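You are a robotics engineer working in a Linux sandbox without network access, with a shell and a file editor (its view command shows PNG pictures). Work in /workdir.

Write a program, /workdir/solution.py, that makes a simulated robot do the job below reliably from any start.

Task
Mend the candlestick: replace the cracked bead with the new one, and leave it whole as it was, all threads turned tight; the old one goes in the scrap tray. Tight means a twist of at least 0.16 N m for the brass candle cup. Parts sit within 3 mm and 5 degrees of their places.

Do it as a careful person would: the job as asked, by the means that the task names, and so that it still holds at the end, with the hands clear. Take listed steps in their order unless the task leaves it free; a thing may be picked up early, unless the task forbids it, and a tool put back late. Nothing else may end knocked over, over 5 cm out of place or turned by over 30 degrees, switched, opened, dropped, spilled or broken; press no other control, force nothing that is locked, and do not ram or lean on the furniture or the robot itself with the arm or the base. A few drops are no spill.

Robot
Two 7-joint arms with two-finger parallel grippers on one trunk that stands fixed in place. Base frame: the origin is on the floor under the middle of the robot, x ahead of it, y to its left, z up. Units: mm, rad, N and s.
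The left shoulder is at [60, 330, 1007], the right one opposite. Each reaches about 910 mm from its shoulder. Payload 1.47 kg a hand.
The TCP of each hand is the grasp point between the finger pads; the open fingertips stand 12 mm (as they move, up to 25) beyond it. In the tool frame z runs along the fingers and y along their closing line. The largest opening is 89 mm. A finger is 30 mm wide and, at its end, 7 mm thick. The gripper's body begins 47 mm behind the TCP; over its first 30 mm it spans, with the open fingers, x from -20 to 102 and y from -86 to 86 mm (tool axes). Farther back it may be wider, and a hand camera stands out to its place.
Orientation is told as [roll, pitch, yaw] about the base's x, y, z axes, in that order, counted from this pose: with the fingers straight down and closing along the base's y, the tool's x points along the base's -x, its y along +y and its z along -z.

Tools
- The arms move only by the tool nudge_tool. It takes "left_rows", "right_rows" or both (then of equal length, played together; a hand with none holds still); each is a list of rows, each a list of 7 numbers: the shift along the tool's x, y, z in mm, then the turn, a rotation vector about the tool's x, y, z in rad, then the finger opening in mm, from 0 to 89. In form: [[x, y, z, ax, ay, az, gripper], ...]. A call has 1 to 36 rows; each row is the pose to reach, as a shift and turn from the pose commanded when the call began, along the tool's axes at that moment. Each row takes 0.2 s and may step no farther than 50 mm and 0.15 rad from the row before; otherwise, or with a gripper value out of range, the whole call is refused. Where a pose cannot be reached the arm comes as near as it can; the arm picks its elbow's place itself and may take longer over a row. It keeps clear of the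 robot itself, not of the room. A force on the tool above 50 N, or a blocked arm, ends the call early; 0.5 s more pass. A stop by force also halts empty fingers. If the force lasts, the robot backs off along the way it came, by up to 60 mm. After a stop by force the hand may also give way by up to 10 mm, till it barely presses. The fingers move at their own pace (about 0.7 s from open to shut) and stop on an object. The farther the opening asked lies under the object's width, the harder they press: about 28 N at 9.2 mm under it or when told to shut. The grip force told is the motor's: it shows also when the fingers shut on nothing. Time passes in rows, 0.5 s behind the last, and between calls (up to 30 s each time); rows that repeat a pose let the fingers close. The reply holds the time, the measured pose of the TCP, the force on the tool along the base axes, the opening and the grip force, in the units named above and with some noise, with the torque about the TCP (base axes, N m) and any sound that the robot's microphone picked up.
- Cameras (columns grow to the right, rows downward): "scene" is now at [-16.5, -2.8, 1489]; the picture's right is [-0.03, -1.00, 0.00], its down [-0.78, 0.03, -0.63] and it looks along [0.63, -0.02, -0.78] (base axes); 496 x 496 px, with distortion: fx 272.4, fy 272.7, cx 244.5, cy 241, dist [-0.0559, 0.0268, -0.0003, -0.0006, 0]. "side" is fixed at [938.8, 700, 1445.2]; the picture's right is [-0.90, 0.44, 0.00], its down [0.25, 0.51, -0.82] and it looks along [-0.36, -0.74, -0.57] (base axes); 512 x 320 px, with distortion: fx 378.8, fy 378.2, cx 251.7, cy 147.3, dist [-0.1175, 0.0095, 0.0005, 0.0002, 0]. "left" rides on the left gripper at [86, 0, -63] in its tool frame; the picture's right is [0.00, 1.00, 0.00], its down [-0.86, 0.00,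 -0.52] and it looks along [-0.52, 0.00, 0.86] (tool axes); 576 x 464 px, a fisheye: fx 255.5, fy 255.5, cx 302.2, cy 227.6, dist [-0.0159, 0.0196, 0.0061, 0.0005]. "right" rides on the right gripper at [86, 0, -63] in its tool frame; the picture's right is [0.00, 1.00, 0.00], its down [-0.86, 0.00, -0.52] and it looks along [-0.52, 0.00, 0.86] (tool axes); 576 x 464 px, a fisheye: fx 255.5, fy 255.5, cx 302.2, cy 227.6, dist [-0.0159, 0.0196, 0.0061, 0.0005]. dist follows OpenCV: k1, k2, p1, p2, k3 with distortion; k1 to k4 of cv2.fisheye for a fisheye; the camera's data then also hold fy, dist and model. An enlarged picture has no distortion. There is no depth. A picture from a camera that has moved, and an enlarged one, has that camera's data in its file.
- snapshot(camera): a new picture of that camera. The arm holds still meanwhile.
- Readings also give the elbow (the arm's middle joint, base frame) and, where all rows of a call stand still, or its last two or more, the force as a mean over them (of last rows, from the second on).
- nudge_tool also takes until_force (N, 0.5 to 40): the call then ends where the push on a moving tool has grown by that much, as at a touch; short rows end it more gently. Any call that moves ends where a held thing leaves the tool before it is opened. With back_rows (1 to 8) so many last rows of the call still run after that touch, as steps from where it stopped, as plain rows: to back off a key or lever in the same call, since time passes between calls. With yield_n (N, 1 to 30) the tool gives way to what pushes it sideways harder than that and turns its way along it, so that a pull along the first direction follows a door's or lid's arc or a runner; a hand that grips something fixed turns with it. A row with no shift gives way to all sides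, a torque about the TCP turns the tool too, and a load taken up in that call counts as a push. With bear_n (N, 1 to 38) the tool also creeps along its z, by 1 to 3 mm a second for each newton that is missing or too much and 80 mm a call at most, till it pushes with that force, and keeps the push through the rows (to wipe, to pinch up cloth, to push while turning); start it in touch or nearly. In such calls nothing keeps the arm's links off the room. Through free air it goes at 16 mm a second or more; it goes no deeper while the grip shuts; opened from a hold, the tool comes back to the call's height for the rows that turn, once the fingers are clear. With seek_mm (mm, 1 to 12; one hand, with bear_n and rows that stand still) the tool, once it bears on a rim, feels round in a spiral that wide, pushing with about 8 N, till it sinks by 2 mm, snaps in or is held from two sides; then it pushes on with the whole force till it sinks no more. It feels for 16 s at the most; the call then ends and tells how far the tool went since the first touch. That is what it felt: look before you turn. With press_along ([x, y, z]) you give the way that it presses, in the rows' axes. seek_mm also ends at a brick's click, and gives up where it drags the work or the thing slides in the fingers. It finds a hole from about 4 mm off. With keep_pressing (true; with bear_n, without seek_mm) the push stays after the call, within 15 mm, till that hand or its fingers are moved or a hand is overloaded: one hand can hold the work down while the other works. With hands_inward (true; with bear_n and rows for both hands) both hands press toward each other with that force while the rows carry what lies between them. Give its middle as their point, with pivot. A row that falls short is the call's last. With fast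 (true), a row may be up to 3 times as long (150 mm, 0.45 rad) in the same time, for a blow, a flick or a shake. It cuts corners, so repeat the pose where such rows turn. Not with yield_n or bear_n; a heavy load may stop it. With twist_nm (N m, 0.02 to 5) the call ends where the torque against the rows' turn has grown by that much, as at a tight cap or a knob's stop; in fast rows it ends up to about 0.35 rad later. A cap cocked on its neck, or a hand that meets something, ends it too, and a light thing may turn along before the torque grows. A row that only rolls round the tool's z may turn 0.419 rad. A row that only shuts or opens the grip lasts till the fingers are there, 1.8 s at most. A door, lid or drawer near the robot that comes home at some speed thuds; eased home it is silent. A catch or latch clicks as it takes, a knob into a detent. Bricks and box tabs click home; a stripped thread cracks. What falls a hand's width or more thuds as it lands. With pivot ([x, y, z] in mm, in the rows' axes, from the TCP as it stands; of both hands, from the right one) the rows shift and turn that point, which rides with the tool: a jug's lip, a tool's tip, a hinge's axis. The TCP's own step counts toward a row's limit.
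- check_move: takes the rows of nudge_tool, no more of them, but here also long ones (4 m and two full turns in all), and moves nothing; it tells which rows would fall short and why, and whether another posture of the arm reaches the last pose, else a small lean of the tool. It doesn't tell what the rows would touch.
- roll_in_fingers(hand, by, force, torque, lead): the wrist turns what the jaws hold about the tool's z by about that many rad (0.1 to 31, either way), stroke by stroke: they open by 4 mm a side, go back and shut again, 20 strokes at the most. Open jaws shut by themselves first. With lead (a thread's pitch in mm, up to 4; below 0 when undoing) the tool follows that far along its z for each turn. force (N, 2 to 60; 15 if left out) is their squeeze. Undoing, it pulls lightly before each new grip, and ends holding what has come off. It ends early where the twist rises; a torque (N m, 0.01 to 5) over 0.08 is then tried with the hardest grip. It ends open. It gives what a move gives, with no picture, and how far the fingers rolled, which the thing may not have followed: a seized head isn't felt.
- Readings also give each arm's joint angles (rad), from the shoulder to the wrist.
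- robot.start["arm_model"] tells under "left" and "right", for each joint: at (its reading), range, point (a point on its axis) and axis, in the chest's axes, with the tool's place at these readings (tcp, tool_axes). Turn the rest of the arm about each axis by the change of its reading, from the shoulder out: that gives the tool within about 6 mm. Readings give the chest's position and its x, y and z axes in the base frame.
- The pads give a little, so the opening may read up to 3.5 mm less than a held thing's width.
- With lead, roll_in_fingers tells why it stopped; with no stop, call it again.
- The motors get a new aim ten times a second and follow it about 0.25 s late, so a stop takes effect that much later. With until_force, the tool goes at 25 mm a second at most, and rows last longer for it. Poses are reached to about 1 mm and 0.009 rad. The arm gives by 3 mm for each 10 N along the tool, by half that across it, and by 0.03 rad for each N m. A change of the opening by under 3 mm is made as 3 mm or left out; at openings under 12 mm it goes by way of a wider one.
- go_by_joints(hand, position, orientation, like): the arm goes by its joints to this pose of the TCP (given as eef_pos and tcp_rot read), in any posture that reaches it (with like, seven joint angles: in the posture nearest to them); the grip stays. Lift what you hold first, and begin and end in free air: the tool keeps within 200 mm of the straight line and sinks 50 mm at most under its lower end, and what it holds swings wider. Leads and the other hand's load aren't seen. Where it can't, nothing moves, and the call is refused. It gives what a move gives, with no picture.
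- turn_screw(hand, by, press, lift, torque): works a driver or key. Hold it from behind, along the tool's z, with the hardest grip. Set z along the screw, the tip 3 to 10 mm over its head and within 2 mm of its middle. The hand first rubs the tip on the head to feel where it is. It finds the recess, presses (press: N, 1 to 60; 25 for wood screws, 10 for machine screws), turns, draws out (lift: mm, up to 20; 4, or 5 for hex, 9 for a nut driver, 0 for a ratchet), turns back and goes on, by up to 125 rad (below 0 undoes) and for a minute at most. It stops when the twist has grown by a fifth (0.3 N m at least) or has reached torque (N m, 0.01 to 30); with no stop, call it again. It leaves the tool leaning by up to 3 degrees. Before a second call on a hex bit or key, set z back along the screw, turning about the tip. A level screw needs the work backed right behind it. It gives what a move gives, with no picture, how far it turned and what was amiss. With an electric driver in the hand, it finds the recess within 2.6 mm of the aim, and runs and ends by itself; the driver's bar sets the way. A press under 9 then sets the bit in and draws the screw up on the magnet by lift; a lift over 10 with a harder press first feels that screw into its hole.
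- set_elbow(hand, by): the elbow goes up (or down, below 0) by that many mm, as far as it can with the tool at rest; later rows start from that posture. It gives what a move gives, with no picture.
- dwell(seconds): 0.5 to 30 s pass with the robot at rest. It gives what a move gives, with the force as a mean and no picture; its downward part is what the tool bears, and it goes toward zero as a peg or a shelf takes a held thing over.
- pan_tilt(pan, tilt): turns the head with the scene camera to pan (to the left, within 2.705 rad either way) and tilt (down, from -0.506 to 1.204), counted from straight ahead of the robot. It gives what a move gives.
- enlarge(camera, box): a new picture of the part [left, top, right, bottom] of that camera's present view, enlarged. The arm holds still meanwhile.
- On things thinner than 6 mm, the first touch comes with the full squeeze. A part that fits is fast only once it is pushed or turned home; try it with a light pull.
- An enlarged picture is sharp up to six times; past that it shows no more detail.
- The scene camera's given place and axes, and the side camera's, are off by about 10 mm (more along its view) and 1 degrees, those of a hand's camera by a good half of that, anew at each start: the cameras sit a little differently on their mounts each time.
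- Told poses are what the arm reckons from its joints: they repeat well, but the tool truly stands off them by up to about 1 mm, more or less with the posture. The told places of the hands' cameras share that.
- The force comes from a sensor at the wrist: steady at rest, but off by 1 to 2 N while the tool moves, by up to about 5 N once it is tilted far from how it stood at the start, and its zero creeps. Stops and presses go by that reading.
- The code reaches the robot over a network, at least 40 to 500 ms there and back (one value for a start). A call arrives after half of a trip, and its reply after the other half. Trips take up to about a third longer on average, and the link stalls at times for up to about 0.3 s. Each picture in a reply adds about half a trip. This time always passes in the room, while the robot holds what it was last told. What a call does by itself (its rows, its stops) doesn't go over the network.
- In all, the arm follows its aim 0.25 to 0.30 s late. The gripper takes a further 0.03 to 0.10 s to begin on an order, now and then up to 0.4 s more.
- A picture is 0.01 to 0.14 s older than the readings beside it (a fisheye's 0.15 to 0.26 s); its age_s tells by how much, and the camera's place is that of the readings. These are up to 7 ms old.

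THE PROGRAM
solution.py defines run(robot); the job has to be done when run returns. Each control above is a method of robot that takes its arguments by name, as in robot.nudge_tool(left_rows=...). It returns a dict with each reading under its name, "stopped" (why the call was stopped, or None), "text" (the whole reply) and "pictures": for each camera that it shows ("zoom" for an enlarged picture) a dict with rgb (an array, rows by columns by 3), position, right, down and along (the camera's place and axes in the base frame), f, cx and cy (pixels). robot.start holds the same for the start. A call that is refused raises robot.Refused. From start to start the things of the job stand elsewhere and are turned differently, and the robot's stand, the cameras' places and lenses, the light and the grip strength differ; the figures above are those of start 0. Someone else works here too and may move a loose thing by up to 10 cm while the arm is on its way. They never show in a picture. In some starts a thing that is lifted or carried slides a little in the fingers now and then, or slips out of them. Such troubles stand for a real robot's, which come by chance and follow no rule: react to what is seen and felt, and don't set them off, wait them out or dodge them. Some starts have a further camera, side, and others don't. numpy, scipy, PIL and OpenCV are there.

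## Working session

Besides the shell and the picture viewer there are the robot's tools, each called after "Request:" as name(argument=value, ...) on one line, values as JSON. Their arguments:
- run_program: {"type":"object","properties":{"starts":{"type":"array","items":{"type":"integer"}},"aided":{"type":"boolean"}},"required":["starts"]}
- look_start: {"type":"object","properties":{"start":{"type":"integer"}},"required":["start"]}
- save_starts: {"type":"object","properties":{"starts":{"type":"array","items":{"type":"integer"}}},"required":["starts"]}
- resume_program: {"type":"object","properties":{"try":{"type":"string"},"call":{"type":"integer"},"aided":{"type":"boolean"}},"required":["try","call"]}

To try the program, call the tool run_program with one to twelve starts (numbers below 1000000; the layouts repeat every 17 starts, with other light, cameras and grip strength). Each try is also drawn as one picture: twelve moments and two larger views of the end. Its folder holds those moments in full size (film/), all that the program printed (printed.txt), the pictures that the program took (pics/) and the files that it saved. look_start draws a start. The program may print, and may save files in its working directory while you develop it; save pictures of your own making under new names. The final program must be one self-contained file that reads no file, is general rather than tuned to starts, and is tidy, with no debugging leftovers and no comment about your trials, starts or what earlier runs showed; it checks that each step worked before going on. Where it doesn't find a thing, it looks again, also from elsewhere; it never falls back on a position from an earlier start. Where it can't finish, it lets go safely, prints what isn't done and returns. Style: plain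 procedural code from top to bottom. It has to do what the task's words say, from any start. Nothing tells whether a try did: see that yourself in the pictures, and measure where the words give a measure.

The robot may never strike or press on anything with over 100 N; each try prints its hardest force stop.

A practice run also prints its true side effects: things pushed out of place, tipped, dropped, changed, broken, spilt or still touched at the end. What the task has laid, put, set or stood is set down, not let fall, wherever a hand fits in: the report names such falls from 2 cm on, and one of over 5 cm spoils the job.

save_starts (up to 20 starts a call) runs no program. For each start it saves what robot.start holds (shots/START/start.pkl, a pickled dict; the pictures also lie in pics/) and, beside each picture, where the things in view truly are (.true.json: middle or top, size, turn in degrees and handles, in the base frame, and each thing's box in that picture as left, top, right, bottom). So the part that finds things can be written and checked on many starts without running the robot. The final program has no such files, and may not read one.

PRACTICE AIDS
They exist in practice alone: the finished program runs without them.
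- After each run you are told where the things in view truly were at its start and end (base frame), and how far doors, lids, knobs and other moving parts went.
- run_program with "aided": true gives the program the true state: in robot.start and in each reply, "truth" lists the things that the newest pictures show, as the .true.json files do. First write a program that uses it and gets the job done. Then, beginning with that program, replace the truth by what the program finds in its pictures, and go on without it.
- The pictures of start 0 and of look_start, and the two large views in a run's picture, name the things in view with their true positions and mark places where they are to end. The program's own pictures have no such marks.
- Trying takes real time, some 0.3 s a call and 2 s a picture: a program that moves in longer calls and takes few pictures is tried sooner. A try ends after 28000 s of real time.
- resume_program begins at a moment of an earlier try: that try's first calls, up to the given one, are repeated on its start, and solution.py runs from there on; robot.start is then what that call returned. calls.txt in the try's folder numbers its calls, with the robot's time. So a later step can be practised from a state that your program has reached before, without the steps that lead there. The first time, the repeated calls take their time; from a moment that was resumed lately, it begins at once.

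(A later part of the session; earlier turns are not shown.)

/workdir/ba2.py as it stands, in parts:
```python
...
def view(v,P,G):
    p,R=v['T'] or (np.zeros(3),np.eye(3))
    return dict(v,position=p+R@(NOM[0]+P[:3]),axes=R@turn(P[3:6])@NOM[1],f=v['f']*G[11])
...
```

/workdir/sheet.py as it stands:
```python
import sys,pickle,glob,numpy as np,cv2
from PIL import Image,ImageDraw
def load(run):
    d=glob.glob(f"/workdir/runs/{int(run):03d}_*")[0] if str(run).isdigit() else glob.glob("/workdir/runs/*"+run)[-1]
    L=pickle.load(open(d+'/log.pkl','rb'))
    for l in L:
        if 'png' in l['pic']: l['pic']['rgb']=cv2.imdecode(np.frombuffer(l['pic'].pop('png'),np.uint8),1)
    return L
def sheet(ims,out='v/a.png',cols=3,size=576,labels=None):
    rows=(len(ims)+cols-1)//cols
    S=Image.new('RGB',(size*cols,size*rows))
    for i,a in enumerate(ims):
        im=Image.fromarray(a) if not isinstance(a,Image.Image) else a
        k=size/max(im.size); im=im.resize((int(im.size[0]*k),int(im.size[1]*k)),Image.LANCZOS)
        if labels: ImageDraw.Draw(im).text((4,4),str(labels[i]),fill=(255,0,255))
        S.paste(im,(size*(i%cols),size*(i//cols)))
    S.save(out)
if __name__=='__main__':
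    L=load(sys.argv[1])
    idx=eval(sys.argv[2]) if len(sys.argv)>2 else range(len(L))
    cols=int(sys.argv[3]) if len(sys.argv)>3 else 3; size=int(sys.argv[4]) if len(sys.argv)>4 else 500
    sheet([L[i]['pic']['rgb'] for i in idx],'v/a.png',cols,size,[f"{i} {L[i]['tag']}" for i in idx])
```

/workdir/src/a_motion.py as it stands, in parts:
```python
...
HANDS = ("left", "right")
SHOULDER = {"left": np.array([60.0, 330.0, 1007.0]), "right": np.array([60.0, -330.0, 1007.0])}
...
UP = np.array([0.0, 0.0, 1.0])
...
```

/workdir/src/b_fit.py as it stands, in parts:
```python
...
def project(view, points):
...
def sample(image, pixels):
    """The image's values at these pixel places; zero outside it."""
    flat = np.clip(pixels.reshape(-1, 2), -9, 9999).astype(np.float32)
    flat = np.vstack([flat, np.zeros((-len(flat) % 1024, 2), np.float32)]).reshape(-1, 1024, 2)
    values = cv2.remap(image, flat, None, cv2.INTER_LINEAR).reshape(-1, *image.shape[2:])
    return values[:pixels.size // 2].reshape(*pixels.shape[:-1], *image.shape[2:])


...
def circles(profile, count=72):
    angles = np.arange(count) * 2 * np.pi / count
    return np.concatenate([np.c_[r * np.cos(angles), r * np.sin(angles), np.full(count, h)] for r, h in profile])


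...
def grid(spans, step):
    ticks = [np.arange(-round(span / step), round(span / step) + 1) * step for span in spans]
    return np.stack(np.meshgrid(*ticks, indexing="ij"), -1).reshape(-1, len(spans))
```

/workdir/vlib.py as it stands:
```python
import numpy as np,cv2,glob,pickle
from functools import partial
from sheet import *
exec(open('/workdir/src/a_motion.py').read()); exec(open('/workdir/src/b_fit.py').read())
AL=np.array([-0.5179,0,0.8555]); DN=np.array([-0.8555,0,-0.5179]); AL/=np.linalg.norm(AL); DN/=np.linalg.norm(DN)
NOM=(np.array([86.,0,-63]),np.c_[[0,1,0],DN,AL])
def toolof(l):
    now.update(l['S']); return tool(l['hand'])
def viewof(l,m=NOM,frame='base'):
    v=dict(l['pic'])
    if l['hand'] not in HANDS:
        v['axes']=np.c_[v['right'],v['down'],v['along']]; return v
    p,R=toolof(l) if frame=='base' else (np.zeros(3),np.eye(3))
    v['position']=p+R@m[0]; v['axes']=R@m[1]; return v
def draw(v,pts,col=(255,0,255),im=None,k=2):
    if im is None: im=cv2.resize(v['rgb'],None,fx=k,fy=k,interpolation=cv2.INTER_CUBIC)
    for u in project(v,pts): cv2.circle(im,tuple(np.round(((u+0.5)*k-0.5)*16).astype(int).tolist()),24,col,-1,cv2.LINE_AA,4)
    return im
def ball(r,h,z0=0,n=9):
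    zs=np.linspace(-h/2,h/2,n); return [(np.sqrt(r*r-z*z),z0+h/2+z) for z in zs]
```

```bash
cd /workdir && export OMP_NUM_THREADS=1 && python3 -c "
from sheet import *
L=load('017_start17')
for i,l in enumerate(L): print(i,l['tag'],l['hand'],l['pic']['rgb'].shape, {k:(np.round(v,1) if k in('f','cx','cy') else None) for k,v in l['pic'].items() if k in ('f','cx','cy')})
print([t for t in L[5]['truth']])
" && python3 sheet.py 017_start17 "[5,6,7,10,11,12]" 3 560; cat src/collect.py
```

```text
0 2 fing60 left (576, 576, 3) {'f': np.float64(357.0), 'cx': np.float64(288.4), 'cy': np.float64(142.5)}
1 4 fing0 left (576, 576, 3) {'f': np.float64(704.9), 'cx': np.float64(288.5), 'cy': np.float64(145.4)}
2 8 fing60 right (576, 576, 3) {'f': np.float64(357.0), 'cx': np.float64(288.4), 'cy': np.float64(142.5)}
3 10 fing0 right (576, 576, 3) {'f': np.float64(704.9), 'cx': np.float64(288.5), 'cy': np.float64(145.4)}
4 14 scene scene (496, 496, 3) {'f': np.float64(229.4), 'cx': np.float64(244.5), 'cy': np.float64(241.0)}
5 15 scene scene (496, 496, 3) {'f': np.float64(483.0), 'cx': np.float64(248.6), 'cy': np.float64(225.8)}
6 17 stick left (576, 576, 3) {'f': np.float64(694.8), 'cx': np.float64(292.0), 'cy': np.float64(372.8)}
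7 19 stick left (576, 576, 3) {'f': np.float64(702.4), 'cx': np.float64(288.5), 'cy': np.float64(380.0)}
8 21 stick left (576, 576, 3) {'f': np.float64(703.2), 'cx': np.float64(292.0), 'cy': np.float64(378.6)}
9 23 stick left (576, 576, 3) {'f': np.float64(698.1), 'cx': np.float64(290.2), 'cy': np.float64(378.3)}
10 25 fing60 left (576, 576, 3) {'f': np.float64(357.0), 'cx': np.float64(288.4), 'cy': np.float64(142.5)}
11 27 fing0 left (576, 576, 3) {'f': np.float64(704.9), 'cx': np.float64(288.5), 'cy': np.float64(145.4)}
12 29 wide left (464, 576, 3) {'f': np.float64(255.5), 'cx': np.float64(302.2), 'cy': np.float64(227.6)}
13 33 bead left (576, 576, 3) {'f': np.float64(595.9), 'cx': np.float64(286.8), 'cy': np.float64(351.6)}
14 34 bead left (576, 576, 3) {'f': np.float64(1483.8), 'cx': np.float64(289.3), 'cy': np.float64(365.2)}
15 36 fing60 left (576, 576, 3) {'f': np.float64(357.0), 'cx': np.float64(288.4), 'cy': np.float64(142.5)}
16 38 fing0 left (576, 576, 3) {'f': np.float64(704.9), 'cx': np.float64(288.5), 'cy': np.float64(145.4)}
[{'name': 'candlestick foot', 'centre': [513.0, 20.0, 825.0], 'size': [92.0, 92.0, 171.0], 'yaw': 160.0, 'tilt': 0, 'foot_top_z': [740.0, 911.0]}, {'name': 'blue glass bead', 'centre': [513.0, 20.0, 783.0], 'size': [46.0, 44.0, 34.0], 'yaw': 160.0, 'tilt': 0, 'foot_top_z': [766.0, 800.0]}, {'name': 'brass spacer', 'centre': [513.0, 20.0, 804.0], 'size': [26.0, 25.0, 9.0], 'yaw': 160.0, 'tilt': 0, 'foot_top_z': [800.0, 809.0]}, {'name': 'green glass bead', 'centre': [513.0, 20.0, 824.0], 'size': [42.0, 40.0, 31.0], 'yaw': 160.0, 'tilt': 0, 'foot_top_z': [809.0, 840.0]}, {'name': 'new bead', 'centre': [784.0, 175.0, 759.0], 'size': [38.0, 36.0, 29.0], 'yaw': -131.0, 'tilt': 0, 'foot_top_z': [745.0, 774.0]}, {'name': 'red glass bead', 'centre':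 [513.0, 20.0, 882.0], 'size': [33.0, 31.0, 26.0], 'yaw': 160.0, 'tilt': 0, 'foot_top_z': [869.0, 895.0]}, {'name': 'brass drip pan', 'centre': [513.0, 20.0, 902.0], 'size': [52.0, 52.0, 15.0], 'yaw': 160.0, 'tilt': 0, 'foot_top_z': [895.0, 910.0]}, {'name': 'brass candle cup', 'centre': [513.0, 20.0, 920.0], 'size': [29.0, 29.0, 38.0], 'yaw': 160.0, 'tilt': 0, 'foot_top_z': [901.0, 939.0]}, {'name': 'cracked bead', 'centre': [513.0, 20.0, 854.0], 'size': [38.0, 36.0, 29.0], 'yaw': 160.0, 'tilt': 0, 'foot_top_z': [840.0, 869.0]}, {'name': 'scrap tray', 'top': [590.0, -138.0, 744.0], 'size': [90.0, 90.0], 'yaw': -135.0}]

def project(c,P):
    d=np.asarray(P,float)-c['position']; x,y,z=d@c['right'],d@c['down'],d@c['along']
    if c.get('model')=='fisheye':
        r=np.hypot(x,y)+1e-9; t=np.arctan2(r,z); k=c['dist']; s=t*(1+k[0]*t**2+k[1]*t**4+k[2]*t**6+k[3]*t**8)/r
        u,v=x*s,y*s
    else:
        u,v=x/z,y/z
    return np.stack([c['cx']+c['f']*u,c['cy']+c.get('fy',c['f'])*v],-1)
AL=np.array([-0.5179,0,0.8555]); DN=np.array([-0.8555,0,-0.5179])
def zoom(robot,h,pts,tag,pad=14):
    c={k:v for k,v in robot.start['pictures'][h].items() if k!='rgb'}
    p,R=tool(h); c.update(position=p+R@[86,0,-63],right=R[:,1],down=R@DN,along=R@AL)
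    uv=project(c,pts); m=(uv.min(0)+uv.max(0))/2; s=max(48,(uv.max(0)-uv.min(0)).max()/2+pad)
    TAG[0]=tag
    robot.enlarge(camera=h,box=[int(max(0,m[0]-s)),int(max(0,m[1]-s)),int(min(576,m[0]+s)),int(min(464,m[1]+s))])
def ring(c,r): return np.array([c+r*level(a) for a in np.arange(12)*np.pi/6])
def fingers(robot,h):
    for w,box in ((60,[162,150,442,430]),(0,[212,180,392,360])):
        set_width(robot,h,w); TAG[0]=f'fing{w}'
        robot.enlarge(camera=h,box=box)
    set_width(robot,h,89)
def run(robot):
    robot=Spy(robot); note(robot.start); world['table']=740.
    for h in HANDS: fingers(robot,h); park(robot,h)
    robot.pan_tilt(pan=0,tilt=0.87)
    TAG[0]='scene'; r=robot.snapshot(camera='scene'); c=r['pictures']['scene']
    uv=project(c,[[x,y,z] for x in(330,900) for y in(-400,400) for z in(740,)]); m=(uv.min(0)+uv.max(0))/2; s=(uv.max(0)-uv.min(0)).max()/2
    robot.enlarge(camera='scene',box=[int(m[0]-s),int(m[1]-s),int(m[0]+s),int(m[1]+s)])
    stick=np.array([*TRUE['candlestick foot']['centre'][:2],740.]); world['stick']=stick
    bead=np.array(TRUE['new bead']['centre'])
    h=min(HANDS,key=lambda h:np.linalg.norm(stick-SHOULDER[h])); o=[k for k in HANDS if k!=h][0]
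    az=outward(h,stick)
    for t in (2.3,0.75,-0.8,-2.35):
        travel(robot,h,make_pose(stick+[0,0,245],az+t),89)
        zoom(robot,h,np.vstack([ring(stick,46),ring(stick+[0,0,170],26),ring(stick+[0,0,199],15)]),'stick')
    fingers(robot,h)
    TAG[0]='wide'; robot.snapshot(camera=h)
    travel(robot,h,park_pose(h),89)
    f='left'; az=outward(f,bead)
    for lean in np.arange(0,0.95,0.05):
        g=make_pose(bead,az,lean,az)
        if spare_reach(f,g)>0: break
    dbg('lean',lean,spare_reach(f,g),clearance(f,g))
    v=shifted(g,-80*axes_of(g)[:,2]+[0,0,20])
    travel(robot,f,v,89)
    zoom(robot,f,ring(bead,70),'bead'); zoom(robot,f,ring(bead,25),'bead')
    fingers(robot,f)
    save()
```

View /workdir/v/a.png

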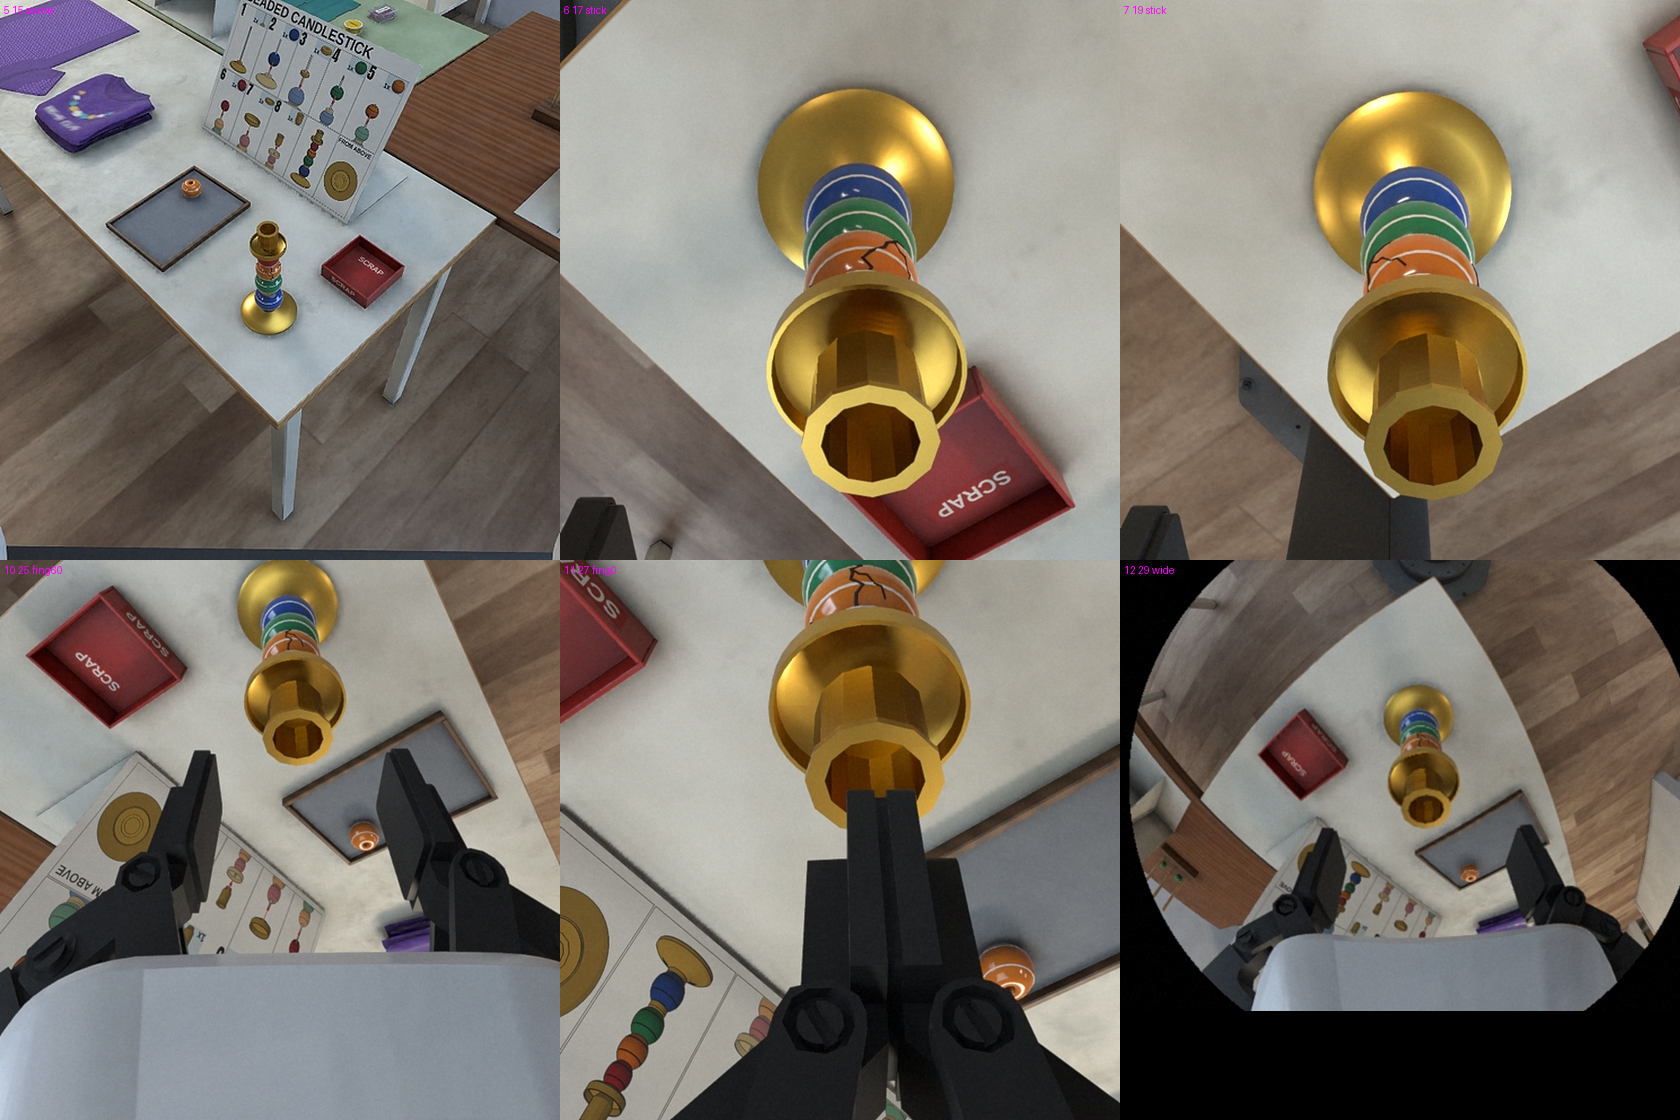

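```bash
cd /workdir && export OMP_NUM_THREADS=1 && python3 -c "
from sheet import *
for r in (3,8,9,10):
    L=load(r); print(r,[(i,l['tag']) for i,l in enumerate(L)])
import json,glob
for s in range(17):
    T={}
    for f in glob.glob(f'shots/{s}/pics/*.true.json'):
        j=json.load(open(f)); j=j if isinstance(j,list) else j.get('things',j)
        for t in j: T[t['name']]=t
    print(s,T['cracked bead'].get('foot_top_z'),T['new bead'].get('foot_top_z'),T['new bead'].get('tilt'),len(T),end=' | ')
"; ls runs/018_start34 runs/018_start34/pics | head -20
```

```text
3 [(0, 'wide'), (1, 'cup'), (2, 'wide'), (3, 'cup'), (4, 'wide'), (5, 'cup'), (6, 'wide'), (7, 'cup'), (8, 'wide'), (9, 'cup'), (10, 'wide'), (11, 'cup'), (12, 'wide'), (13, 'cup'), (14, 'wide'), (15, 'cup'), (16, 'fingers'), (17, 'fingers'), (18, 'fingers'), (19, 'fingers'), (20, 'fingers')]
8 [(0, ''), (1, 'cup over rod'), (2, 'rod'), (3, 'cup in hand'), (4, '')]
9 [(0, 'side 755'), (1, 'side 790'), (2, 'side 830'), (3, 'side 865'), (4, 'side 900'), (5, 'side 940'), (6, 'laid'), (7, ''), (8, 'pan on rod'), (9, 'pan gripped'), (10, 'pan gripped'), (11, 'pan lifted'), (12, 'pan lifted'), (13, 'laid'), (14, ''), (15, 'red on rod'), (16, 'red gripped'), (17, 'red gripped'), (18, 'red lifted'), (19, 'red lifted'), (20, 'laid'), (21, ''), (22, 'cracked on rod'), (23, 'cracked gripped'), (24, 'cracked gripped'), (25, 'cracked lifted'), (26, 'cracked lifted'), (27, 'laid'), (28, ''), (29, 'bare'), (30, 'bare')]
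10 [(0, 'cracked hover'), (1, 'cracked hover'), (2, 'cracked in'), (3, ''), (4, 'red hover'), (5, 'red hover'), (6, 'red in'), (7, ''), (8, 'pan hover'), (9, 'pan hover'), (10, 'pan in'), (11, ''), (12, 'cup hover'), (13, 'cup hover'), (14, 'cup in'), (15, '')]
0 [840.0, 869.0] [745.0, 774.0] 0 10 | 1 [840.0, 869.0] [745.0, 774.0] 0 9 | 2 [840.0, 869.0] [745.0, 774.0] 0 10 | 3 [840.0, 869.0] [745.0, 774.0] 0 12 | 4 [840.0, 869.0] [745.0, 774.0] 0 10 | 5 [840.0, 869.0] [745.0, 774.0] 0 9 | 6 [840.0, 869.0] [745.0, 774.0] 0 10 | 7 [840.0, 869.0] [745.0, 774.0] 0 9 | 8 [840.0, 869.0] [745.0, 774.0] 0 9 | 9 [840.0, 869.0] [745.0, 774.0] 0 9 | 10 [840.0, 869.0] [745.0, 774.0] 0 9 | 11 [840.0, 869.0] [745.0, 774.0] 0 11 | 12 [840.0, 869.0] [745.0, 774.0] 0 10 | 13 [840.0, 869.0] [745.0, 774.0] 0 9 | 14 [840.0, 869.0] [745.0, 774.0] 0 9 | 15 [840.0, 869.0] [745.0, 774.0] 0 11 | 16 [840.0, 869.0] [745.0, 774.0] 0 9 | runs/018_start34:
calls.txt
film
film.png
log.pkl
log.txt
pics
printed.txt
solution.py

runs/018_start34/pics:
000_left.json
000_left.png
000_right.json
000_right.png
000_scene.json
000_scene.png
000_side.json
000_side.png
004_scene.json
```

```bash
cd /workdir && export OMP_NUM_THREADS=1 && python3 -c "
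from sheet import *
A=load(8);B=load(9);C=load(10);D=load('017_start17')
ims=[A[1],A[3],B[6],B[12],B[13],B[19],B[20],B[26],B[27],C[1],C[9],D[14]]
sheet([l['pic']['rgb'] for l in ims],'v/a.png',4,420,[l['tag'] for l in ims])
"
```

```text
(no output)
```

View /workdir/v/a.png

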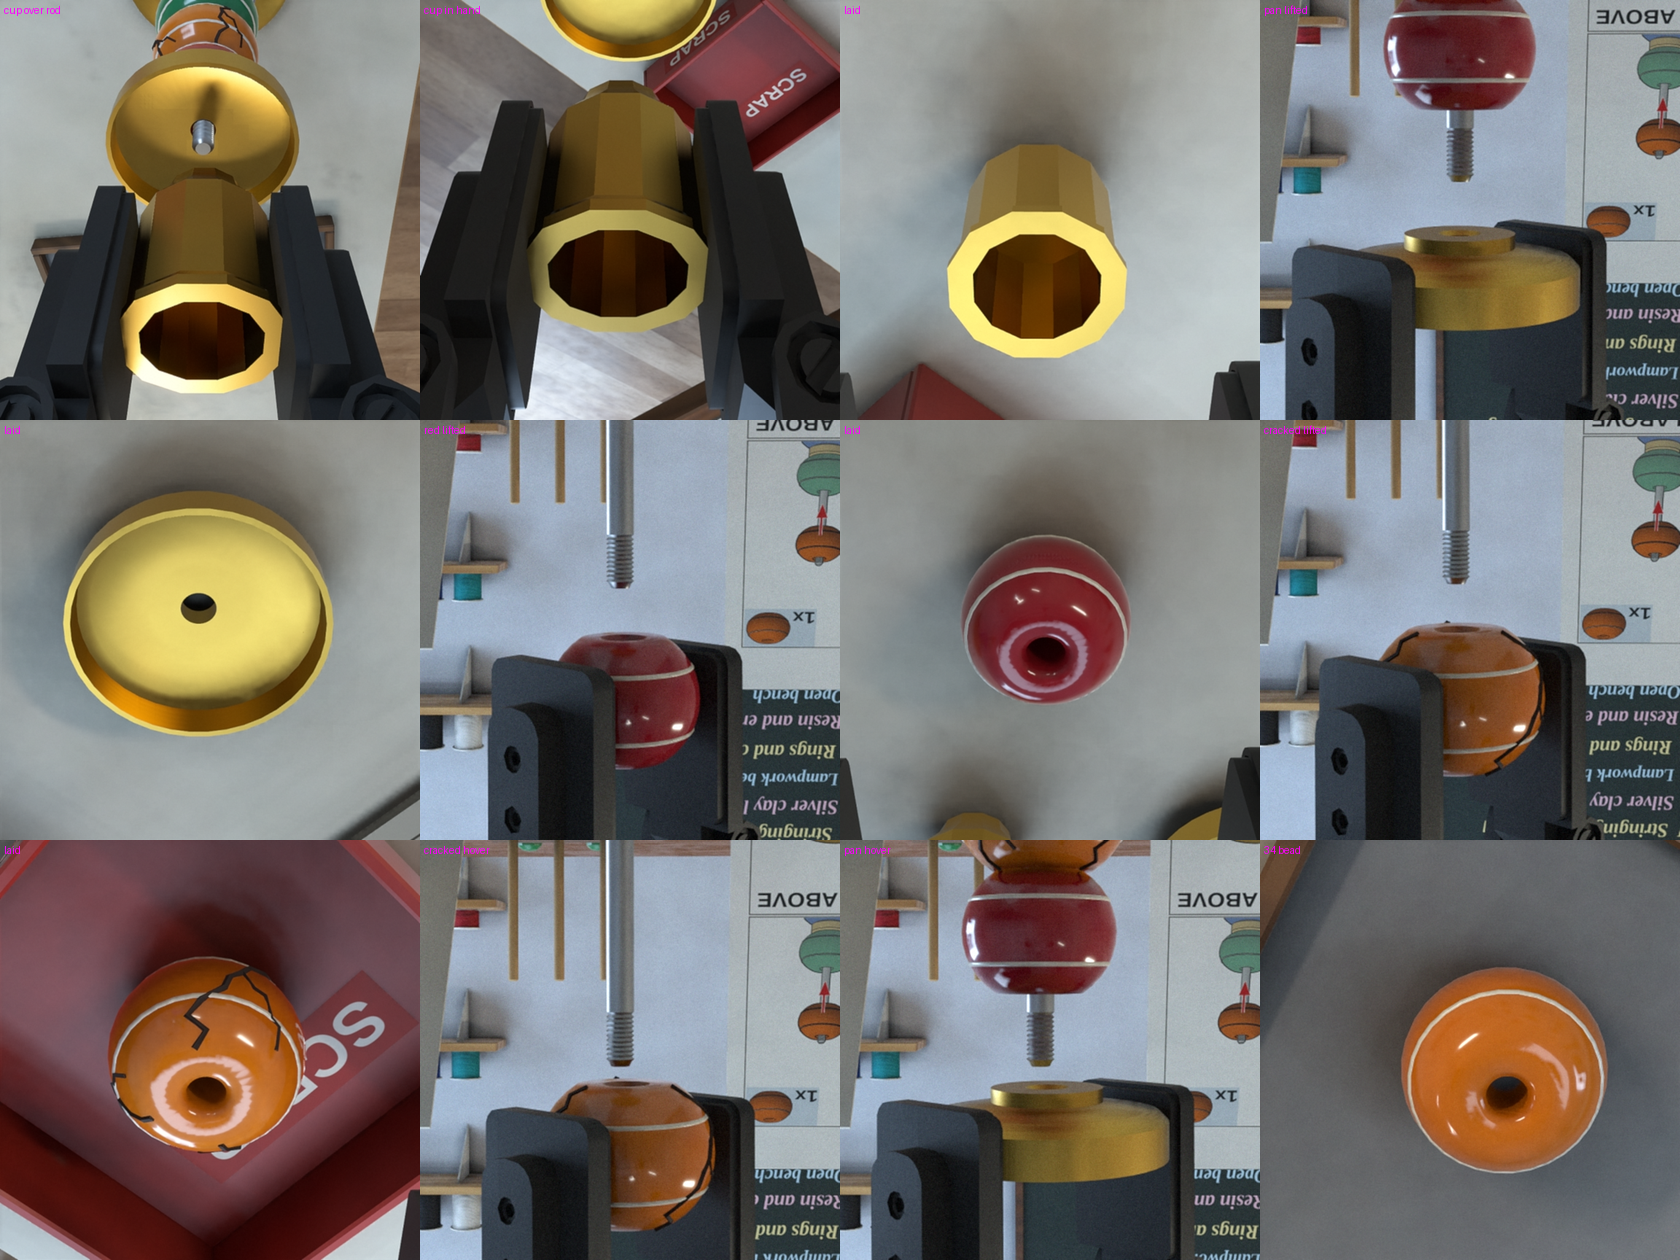

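```bash
cd /workdir && export OMP_NUM_THREADS=1 && cat > src/c_colour.py <<'EOF'


# ---------------------------------------------------------------- finding things by their colours

def white_balance(rgb):
    """Channel gains that make the bright, pale parts of a picture grey."""
    pixels = rgb.reshape(-1, 3).astype(np.float32) + 1
    gain = np.ones(3, np.float32)
    for limit in (0.35, 0.2, 0.12):
        low, high = (pixels * gain).min(1), (pixels * gain).max(1)
        pale = (1 - low / high < limit) & (low > np.percentile(low, 60)) & (pixels.max(1) < 250)
        if pale.sum() > 100:
            gain = pixels[pale].mean() / pixels[pale].mean(0)
    return gain


def colours_of(view):
    return cv2.split(cv2.cvtColor(view["rgb"] * (gains[view["camera"]] / 255), cv2.COLOR_RGB2HSV))


def tint(view, colour):
    hue, saturation, value = colours_of(view)
    middle, span = HUES[colour]
    match = np.exp(-(((hue - middle + 180) % 360 - 180) / span) ** 4)
    return (match * np.clip((saturation - 0.25) / 0.2, 0, 1) * (value > 0.08)).astype(np.float32)


def blob_scores(view, blobs, places):
    """For each place, how well the picture shows a thing there: its colours within it and none around it."""
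    scores = []
    for colour, height, inner, outer, flat in blobs:
        mask = tint(view, colour)
        centres = places + height * UP
        sight = centres - view["position"]
        ahead = sight @ view["axes"][:, 2] > 20
        normal = np.tile(UP, (len(places), 1)) if flat else sight / np.linalg.norm(sight, axis=1, keepdims=True)
        first = np.cross(normal, view["axes"][:, 0])
        first /= np.linalg.norm(first, axis=1, keepdims=True) + 1e-9
        plane = np.stack([first, np.cross(normal, first)], 1)
        within, around = (sample(mask, project(view, centres[:, None] + circles(rings, 12)[:, :2] @ plane)).mean(1)
                          for rings in ([(inner, 0), (inner / 2, 0)], [(outer, 0)]))
        scores.append(ahead * (within - around))
    return np.mean(scores, 0)


def best_places(view, blobs, places, count):
    """The best few places, well apart, each with its score."""
    scores = blob_scores(view, blobs, places)
    found = []
    for _ in range(count):
        best = np.argmax(scores)
        near = np.linalg.norm(places - places[best], axis=1) < 50
        top = near & (scores >= scores[best] - 0.04)
        found.append((places[top].mean(0), scores[best]))
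        scores = np.where(near, -1, scores)
    return found
EOF
cat > t4.py <<'EOF'
from vlib import *
import json
exec(open('src/c_colour.py').read())
gains={}
HUES={"brass":(43,13),"orange":(23,11),"red":(355,16),"blue":(225,25),"green":(155,30)}
BL={'stick':[('brass',4,42,58,True),('blue',38,15,32,False),('green',84,14,29,False),('brass',178,17,40,False)],
    'bead':[('orange',19,14,25,False)],'scrap':[('red',4,42,82,True),('red',26,42,82,True)]}
P=grid((450,650,0),6)+[620,0,740]
P=P[np.minimum(*(np.linalg.norm((P-SHOULDER[h])[:,:2],axis=1) for h in HANDS))<950]
def truth(s):
    T={}
    for f in glob.glob(f'shots/{s}/pics/*.true.json'):
        j=json.load(open(f)); j=j if isinstance(j,list) else j.get('things',j)
        for t in j: T[t['name']]=t
    g=lambda n: np.array((T[n].get('centre') or T[n].get('top'))[:2]) if n in T else np.zeros(2)
    return dict(stick=g('candlestick foot'),bead=g('new bead'),scrap=g('scrap tray'))
def test(name,v,T):
    out=[]
    for k,b in BL.items():
        f=best_places(v,b,P,3)
        out.append(k+' '+' '.join(f"{s:.2f}"+(f"*{np.linalg.norm(p[:2]-T[k]):.0f}" if np.linalg.norm(p[:2]-T[k])<60 else '') for p,s in f))
    print(name,' | '.join(out))
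if __name__=='__main__':
  for run in ['016_start8','017_start17','017_start18','017_start20','017_start21','017_start22','017_start26']:
    L=[l for l in load(run) if l['hand']=='scene']
    gains['scene']=white_balance(L[0]['pic']['rgb'])
    v=viewof(L[-1]); v['camera']='scene'; test(run,v,truth(int(run.split('start')[1])%17))
  for s in range(17):
    S=pickle.load(open(f'shots/{s}/start.pkl','rb')); v=dict(S['pictures']['scene']); v['axes']=np.c_[v['right'],v['down'],v['along']]; v['camera']='scene'
    gains['scene']=white_balance(v['rgb']); test(s,v,truth(s))
EOF
time python3 t4.py
```

```text
016_start8 stick 0.64*10 0.33 0.20 | bead 1.00*9 0.82 0.79 | scrap 0.89*5 0.43*53 0.34*49
017_start17 stick 0.64*23 0.25 0.19 | bead 0.99*8 0.65 0.63 | scrap 0.91*18 0.40 0.37*44
017_start18 stick 0.70*26 0.25 0.22 | bead 0.97*25 0.75 0.73 | scrap 0.95*30 0.43*21 0.36*49
017_start20 stick 0.62*18 0.25 0.21 | bead 0.96*9 0.85 0.71 | scrap 0.98*4 0.47*53 0.32*47
017_start21 stick 0.65*20 0.24 0.20 | bead 0.99*39 0.81 0.76 | scrap 0.76*31 0.50 0.43*25
017_start22 stick 0.67*6 0.25 0.23 | bead 0.99*3 0.80 0.72 | scrap 0.89*5 0.47*50 0.36*54
017_start26 stick 0.64*15 0.25 0.22 | bead 0.95*17 0.79 0.75 | scrap 0.97*5 0.39*51 0.35*55
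0 stick 0.57*22 0.25 0.19 | bead 0.97*22 0.82 0.61 | scrap 0.91*24 0.42 0.33
1 stick 0.52*21 0.24 0.20 | bead 0.92*13 0.65 0.59 | scrap 0.93*20 0.35*44 0.31
2 stick 0.57*9 0.25 0.20 | bead 0.97*19 0.89 0.70 | scrap 0.96*11 0.37*58 0.29*44
3 stick 0.56*22 0.24 0.20 | bead 0.97*29 0.85 0.82 | scrap 0.96*34 0.43*33 0.30
4 stick 0.62*11 0.24 0.20 | bead 0.96*4 0.84 0.66 | scrap 0.79*22 0.46*49 0.36
5 stick 0.59*21 0.23 0.21 | bead 0.94*8 0.69 0.58 | scrap 0.92*9 0.43*42 0.40
6 stick 0.58*11 0.24 0.21 | bead 0.95*12 0.79 0.73 | scrap 0.93*24 0.46*29 0.34
7 stick 0.50*5 0.25 0.20 | bead 0.94*9 0.81 0.51 | scrap 0.68*24 0.29*56 0.25
8 stick 0.58*7 0.32 0.19 | bead 0.75 0.74 0.68 | scrap 0.93*1 0.39*45 0.31*58
9 stick 0.56*12 0.22 0.22 | bead 0.73 0.63 0.56 | scrap 0.95*11 0.45*52 0.30*53
10 stick 0.58*25 0.22 0.22 | bead 0.93*16 0.65 0.63 | scrap 0.95*21 0.39*29 0.35
11 stick 0.52*13 0.25 0.20 | bead 0.95*14 0.83 0.80 | scrap 0.95*8 0.35*59 0.33*43
12 stick 0.58*12 0.24 0.22 | bead 0.96*12 0.69 0.57 | scrap 0.95*11 0.37*58 0.30*43
13 stick 0.51*12 0.24 0.22 | bead 0.98*11 0.78 0.69 | scrap 0.91*8 0.36*46 0.31*51
14 stick 0.57*16 0.24 0.20 | bead 0.97*17 0.81 0.49 | scrap 0.92*17 0.45*36 0.31*35
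15 stick 0.54*16 0.24 0.19 | bead 0.96*17 0.81 0.50 | scrap 0.94*20 0.43 0.31*41
16 stick 0.50*18 0.24 0.20 | bead 0.74 0.61 0.55 | scrap 0.94*10 0.39*41 0.28*57
real	0m15.481s
user	0m14.010s
sys	0m1.928s
```

```bash
cd /workdir && grep -l keep_pressing e*.py runs/*/solution.py; tail -42 runs/014_start0/solution.py | cut -c1-220; cut -c1-260 runs/014_start0/printed.txt | tail -12
```

```text
e2.py
e8.py
e9.py
runs/004_start0/solution.py
runs/012_start0/solution.py
runs/014_start0/solution.py
runs/015_start0/solution.py
    c=dict(S['CAM'][h]) if 'CAM' in S else {k:v for k,v in robot.start['pictures'][h].items() if k!='rgb'}
    p,R=pose(h); c.update(position=p+R@[86,0,-63],right=R[:,1],down=R@DN,along=R@AL); return c
def zoom(robot,h,P,rad,tag=''):
    c=handcam(robot,h); u,v=project(c,P)[0]; s=max(48,c['f']*rad/np.linalg.norm(np.array(P)-c['position']))
    box=[int(max(0,u-s)),int(max(0,v-s)),int(min(576,u+s)),int(min(464,v+s))]
    r=robot.enlarge(camera=h,box=box); z=r['pictures']['zoom']
    LOG.append(dict(tag=tag,hand=h,pic=z,S=dict(S),box=box,truth=r.get('truth'))); return z
def truth(r,name):
    for t in r.get('truth',[]):
        if t['name']==name: return t
def save():
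    pickle.dump(LOG,open('log.pkl','wb'))
def tr(robot,cam='side',P=None,rad=130,names=('candlestick foot','brass candle cup'),tag=''):
    c=robot.start['pictures'][cam] if 'CAM' not in S else S['CAM'][cam]; u,v=project(c,P)[0]; s=c['f']*rad/np.linalg.norm(np.array(P)-c['position'])
    r=robot.enlarge(camera=cam,box=[int(u-s),int(v-s),int(u+s),int(v+s)])
    LOG.append(dict(tag=tag,hand=cam,pic=r['pictures']['zoom'],S=dict(S),truth=r.get('truth')))
    for t in r.get('truth',[]):
        if names is None or t['name'] in names: print('      TRUE',t['name'],t.get('centre'),t['yaw'],t.get('tilt'),t.get('foot_top_z'),{k:v for k,v in t.items() if k not in('name','centre','yaw','tilt','foot_top_z','siz
def fine(robot,h,p,R,w,n=4,tol=0.25):
    for i in range(n):
        q,Rc=pose(h)
        if np.linalg.norm(q-p)<tol and Rot.from_matrix(Rc.T@R).magnitude()<0.005: break
        move(robot,h,p,R,w,tag='fine')
def cams(robot,w):
    note(robot.start); S['CAM']={}
    for cam in ('side','right'):
        r=robot.snapshot(camera=cam); S['CAM'][cam]={k:v for k,v in r['pictures'][cam].items() if k!='rgb'}
    rel(robot,'right',[[0,0,0,0,0,0,w]],'hello')
def run(robot):
    cams(robot,42)
    h='right'
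    rod=np.array([515,18.8,911.])
    move(robot,h,[*rod[:2],943],down(-1.0),42)
    for T in (0.10,0.14,0.18,0.22,0.26,0.30,0.35,0.4,0.5):
        rel(robot,h,[[0,0,0,0,0,0,0]],'grip')
        rel(robot,h,[[0,0,0,0,0,0,0]]*6,'press',bear_n=10,keep_pressing=True)
        r=rel(robot,h,[[0,0,0,0,0,0.02*k,0] for k in range(1,37)],'turn %.2f'%T,bear_n=10,twist_nm=T)
        tr(robot,'side',rod,60)
        rel(robot,h,[[0,0,-1,0,0,0,0],[0,0,-2,0,0,0,0]],'ease')
        rel(robot,h,[[0,0,0,0,0,0,42]],'open')
        move(robot,h,[*rod[:2],943],pose(h)[1],42)
    save()
      TRUE brass candle cup [549.0, 14.0, 921.0] -179.0 2 [902.0, 941.0] {}
ease t 711.1 [518.6, 22.5, 934.3] [-0.082, 0.005, 2.285] F [2.6, 3.5, 7.5] T [-0.01, -0.03, 0.06] w 0.0 g 22.5 q [0.593, 0.328, 0.07, 1.737, -0.028, 0.995, 1.529]   []
open t 712.9 [517.3, 22.5, 933.3] [-0.08, 0.005, 2.286] F [-2.1, -0.5, -0.3] T [0.02, 0.13, 0.01] w 41.1 g 0.1 q [0.593, 0.328, 0.072, 1.738, -0.028, 0.997, 1.529]   []
move t 713.8 [512.4, 16.3, 934.2] [-0.063, 0.002, 2.288] F [-1.7, 1.0, -2.7] T [0.05, 0.11, 0.06] w 41.1 g 0.0 q [0.59, 0.311, 0.072, 1.754, -0.024, 1.014, 1.522]   []
grip t 715.2 [513.5, 15.6, 935.9] [-0.065, 0.003, 2.288] F [0.3, 0.4, 0.1] T [-0.04, 0.06, 0.01] w 0.0 g 15.4 q [0.588, 0.311, 0.07, 1.751, -0.024, 1.016, 1.52]   []
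press t 717.1 [513.6, 17.2, 922.1] [-0.071, 0.003, 2.29] F [-5.0, -2.3, 8.5] T [-0.01, 0.04, 0.0] w 0.0 g 15.5 q [0.59, 0.325, 0.072, 1.773, -0.026, 0.974, 1.522]   []
turn 0.50 t 725.0 [516.2, 22.6, 907.6] [-0.07, -0.04, 1.578] F [-1.0, 4.6, 10.9] T [-0.25, -0.28, 0.14] w 0.0 g 15.1 q [0.689, 0.351, -0.031, 1.78, 0.0, 0.93, 2.224]   []
      TRUE candlestick foot [555.0, 16.0, 828.0] 80.0 4 [739.0, 917.0] {}
      TRUE brass candle cup [557.0, 10.0, 922.0] 179.0 4 [902.0, 942.0] {}
ease t 726.4 [516.0, 21.4, 907.9] [-0.068, -0.04, 1.578] F [0.0, 4.6, 8.7] T [-0.28, -0.13, 0.14] w 0.0 g 15.3 q [0.688, 0.349, -0.031, 1.784, 0.003, 0.93, 2.222]   []
open t 728.2 [515.4, 21.8, 908.6] [-0.068, -0.04, 1.582] F [-2.2, -0.2, 1.7] T [-0.01, 0.07, 0.0] w 42.0 g 0.1 q [0.688, 0.347, -0.031, 1.782, 0.002, 0.934, 2.22]   []
move t 729.3 [514.8, 14.5, 936.1] [-0.051, -0.044, 1.564] F [-1.7, 0.7, -0.3] T [-0.11, 0.16, 0.02] w 42.0 g 0.2 q [0.677, 0.312, -0.033, 1.747, 0.017, 1.018, 2.217]   []
```

```bash
cd /workdir && sed -n '/^def run/,$p' runs/015_start0/solution.py | cut -c1-200; grep -v TRUE runs/015_start0/printed.txt | cut -c1-150 | grep -E "^(touch|hold|press|turn|bear)" | head -20
```

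```text
def run(robot):
    cams(robot,42)
    h='right'
    rod=np.array([515,18.8,911.])
    move(robot,h,[*rod[:2],941],down(-0.6),42)
    RL=down(-0.6,-0.7)@Rot.from_euler('z',-np.pi/2).as_matrix()
    u=np.array([np.cos(-0.6),np.sin(-0.6),0])
    tip=np.array([*rod[:2],752])-u*33
    p=tip-25*RL[:,2]
    move(robot,'left',[330,200,950],down(-0.7,-0.8),0)
    move(robot,'left',[330,200,900],RL,0)
    move(robot,'left',p-60*RL[:,2]+[0,0,12],RL,0)
    move(robot,'left',p+[0,0,14],RL,0,step=8,until_force=5)
    move(robot,'left',p-[0,0,8],RL,0,step=2,until_force=5)
    rel(robot,'left',[[0,0,0,0,0,0,0]]*8,'hold',bear_n=15,keep_pressing=True,press_along=[float(x) for x in RL.T@[0,0,-1]])
    tr(robot,'side',rod-[0,0,50],260)
    tr(robot,'scene',rod-[0,0,50],260)
    rel(robot,h,[[0,0,0,0,0,0,0]],'grip')
    for i in range(30):
        r=rel(robot,h,[[0,0,0,0,0,0.025*k,0] for k in range(1,5)],'turn')
        tr(robot,'side',rod,60)
    save()
hold t 617.9 [474.0, 46.8, 771.8] [-0.712, -0.002, 0.969] F [-5.6, 4.0, 15.3] T [0.0, -0.14, -0.01] w 0.0 g 18.7 q [0.105, 0.555, 0.593, 2.569, 0.393,
turn t 621.2 [514.5, 18.9, 942.1] [0.002, -0.002, -0.686] F [1.1, 0.4, -0.2] T [-0.07, 0.02, 0.26] w 27.6 g 28.3 q [0.218, 0.41, 0.525, 1.637, -0.222,
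turn t 623.0 [514.3, 18.7, 942.0] [0.002, -0.002, -0.784] F [-2.2, -0.7, 0.0] T [-0.03, 0.01, 0.25] w 27.6 g 27.8 q [0.23, 0.408, 0.511, 1.635, -0.216
turn t 624.8 [514.4, 18.6, 942.0] [0.0, -0.002, -0.883] F [0.3, 0.3, -0.1] T [-0.09, 0.0, 0.31] w 27.6 g 27.8 q [0.243, 0.405, 0.496, 1.635, -0.209, 1
turn t 626.5 [514.3, 18.2, 942.0] [0.0, -0.003, -0.981] F [-1.9, -0.6, -0.4] T [-0.08, 0.03, 0.34] w 27.6 g 27.5 q [0.255, 0.403, 0.482, 1.635, -0.202
turn t 628.3 [514.4, 18.2, 942.0] [-0.002, -0.002, -1.082] F [-3.1, -2.3, -0.1] T [-0.12, 0.04, 0.37] w 27.6 g 28.0 q [0.265, 0.401, 0.466, 1.634, -0.
turn t 630.1 [514.4, 18.2, 942.0] [-0.002, -0.003, -1.182] F [-3.1, -2.1, 0.0] T [-0.09, 0.07, 0.38] w 27.9 g 28.2 q [0.279, 0.4, 0.452, 1.632, -0.188
turn t 631.9 [514.2, 18.5, 941.9] [-0.003, -0.002, -1.281] F [-2.4, -1.5, -0.1] T [-0.11, 0.03, 0.28] w 28.5 g 27.3 q [0.29, 0.398, 0.436, 1.632, -0.1
turn t 633.6 [514.4, 18.2, 941.9] [-0.002, 0.0, -1.39] F [-2.3, -1.2, -0.2] T [0.0, 0.11, 0.26] w 28.5 g 28.2 q [0.3, 0.394, 0.422, 1.635, -0.171, 1.1
turn t 635.4 [514.4, 18.7, 941.9] [-0.002, -0.002, -1.489] F [-1.6, 0.4, -0.3] T [-0.08, 0.13, 0.18] w 28.5 g 27.8 q [0.316, 0.394, 0.407, 1.632, -0.1
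turn t 637.2 [514.6, 18.0, 941.9] [0.002, 0.003, -1.592] F [0.2, -0.8, -0.2] T [-0.05, 0.1, 0.1] w 28.5 g 28.2 q [0.323, 0.386, 0.393, 1.642, -0.157, 
turn t 639.1 [514.4, 19.1, 942.1] [0.002, 0.004, -1.688] F [1.9, 0.9, 0.1] T [-0.01, 0.07, 0.15] w 27.6 g 28.2 q [0.337, 0.386, 0.379, 1.641, -0.152, 
turn t 640.9 [514.6, 18.2, 941.9] [0.0, 0.004, -1.785] F [-1.0, -1.5, 0.2] T [-0.01, 0.02, 0.28] w 27.6 g 27.5 q [0.347, 0.384, 0.365, 1.642, -0.147, 
turn t 642.7 [514.5, 17.7, 941.9] [0.0, 0.0, -1.885] F [0.5, -0.9, -0.2] T [-0.09, 0.09, 0.39] w 27.6 g 27.6 q [0.36, 0.382, 0.351, 1.639, -0.141, 1.1
turn t 644.5 [514.7, 18.1, 941.9] [-0.002, 0.0, -1.986] F [-1.5, -3.1, 0.4] T [-0.09, 0.01, 0.34] w 27.9 g 28.2 q [0.37, 0.384, 0.337, 1.635, -0.134, 
turn t 646.2 [515.1, 18.3, 941.8] [0.0, -0.002, -2.086] F [1.5, -0.3, -0.4] T [-0.04, -0.03, 0.3] w 28.5 g 27.7 q [0.384, 0.384, 0.321, 1.635, -0.131,
turn t 648.0 [515.3, 18.2, 941.9] [0.002, 0.0, -2.187] F [2.2, -0.4, 0.0] T [-0.01, 0.07, 0.24] w 28.5 g 27.2 q [0.394, 0.38, 0.307, 1.635, -0.126, 1.
turn t 649.7 [515.4, 18.3, 942.0] [0.004, 0.0, -2.292] F [2.3, -0.5, 0.0] T [-0.05, 0.05, 0.17] w 28.5 g 27.5 q [0.408, 0.379, 0.293, 1.637, -0.12, 1.
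turn t 651.5 [515.6, 17.9, 942.1] [0.002, 0.008, -2.395] F [3.0, -1.8, -0.1] T [-0.11, -0.03, 0.06] w 27.9 g 27.8 q [0.417, 0.372, 0.279, 1.646, -0.11
turn t 653.4 [515.7, 17.3, 942.1] [0.003, 0.005, -2.487] F [3.0, -1.4, -0.2] T [-0.11, 0.04, 0.2] w 27.6 g 28.0 q [0.429, 0.372, 0.265, 1.644, -0.11, 
```

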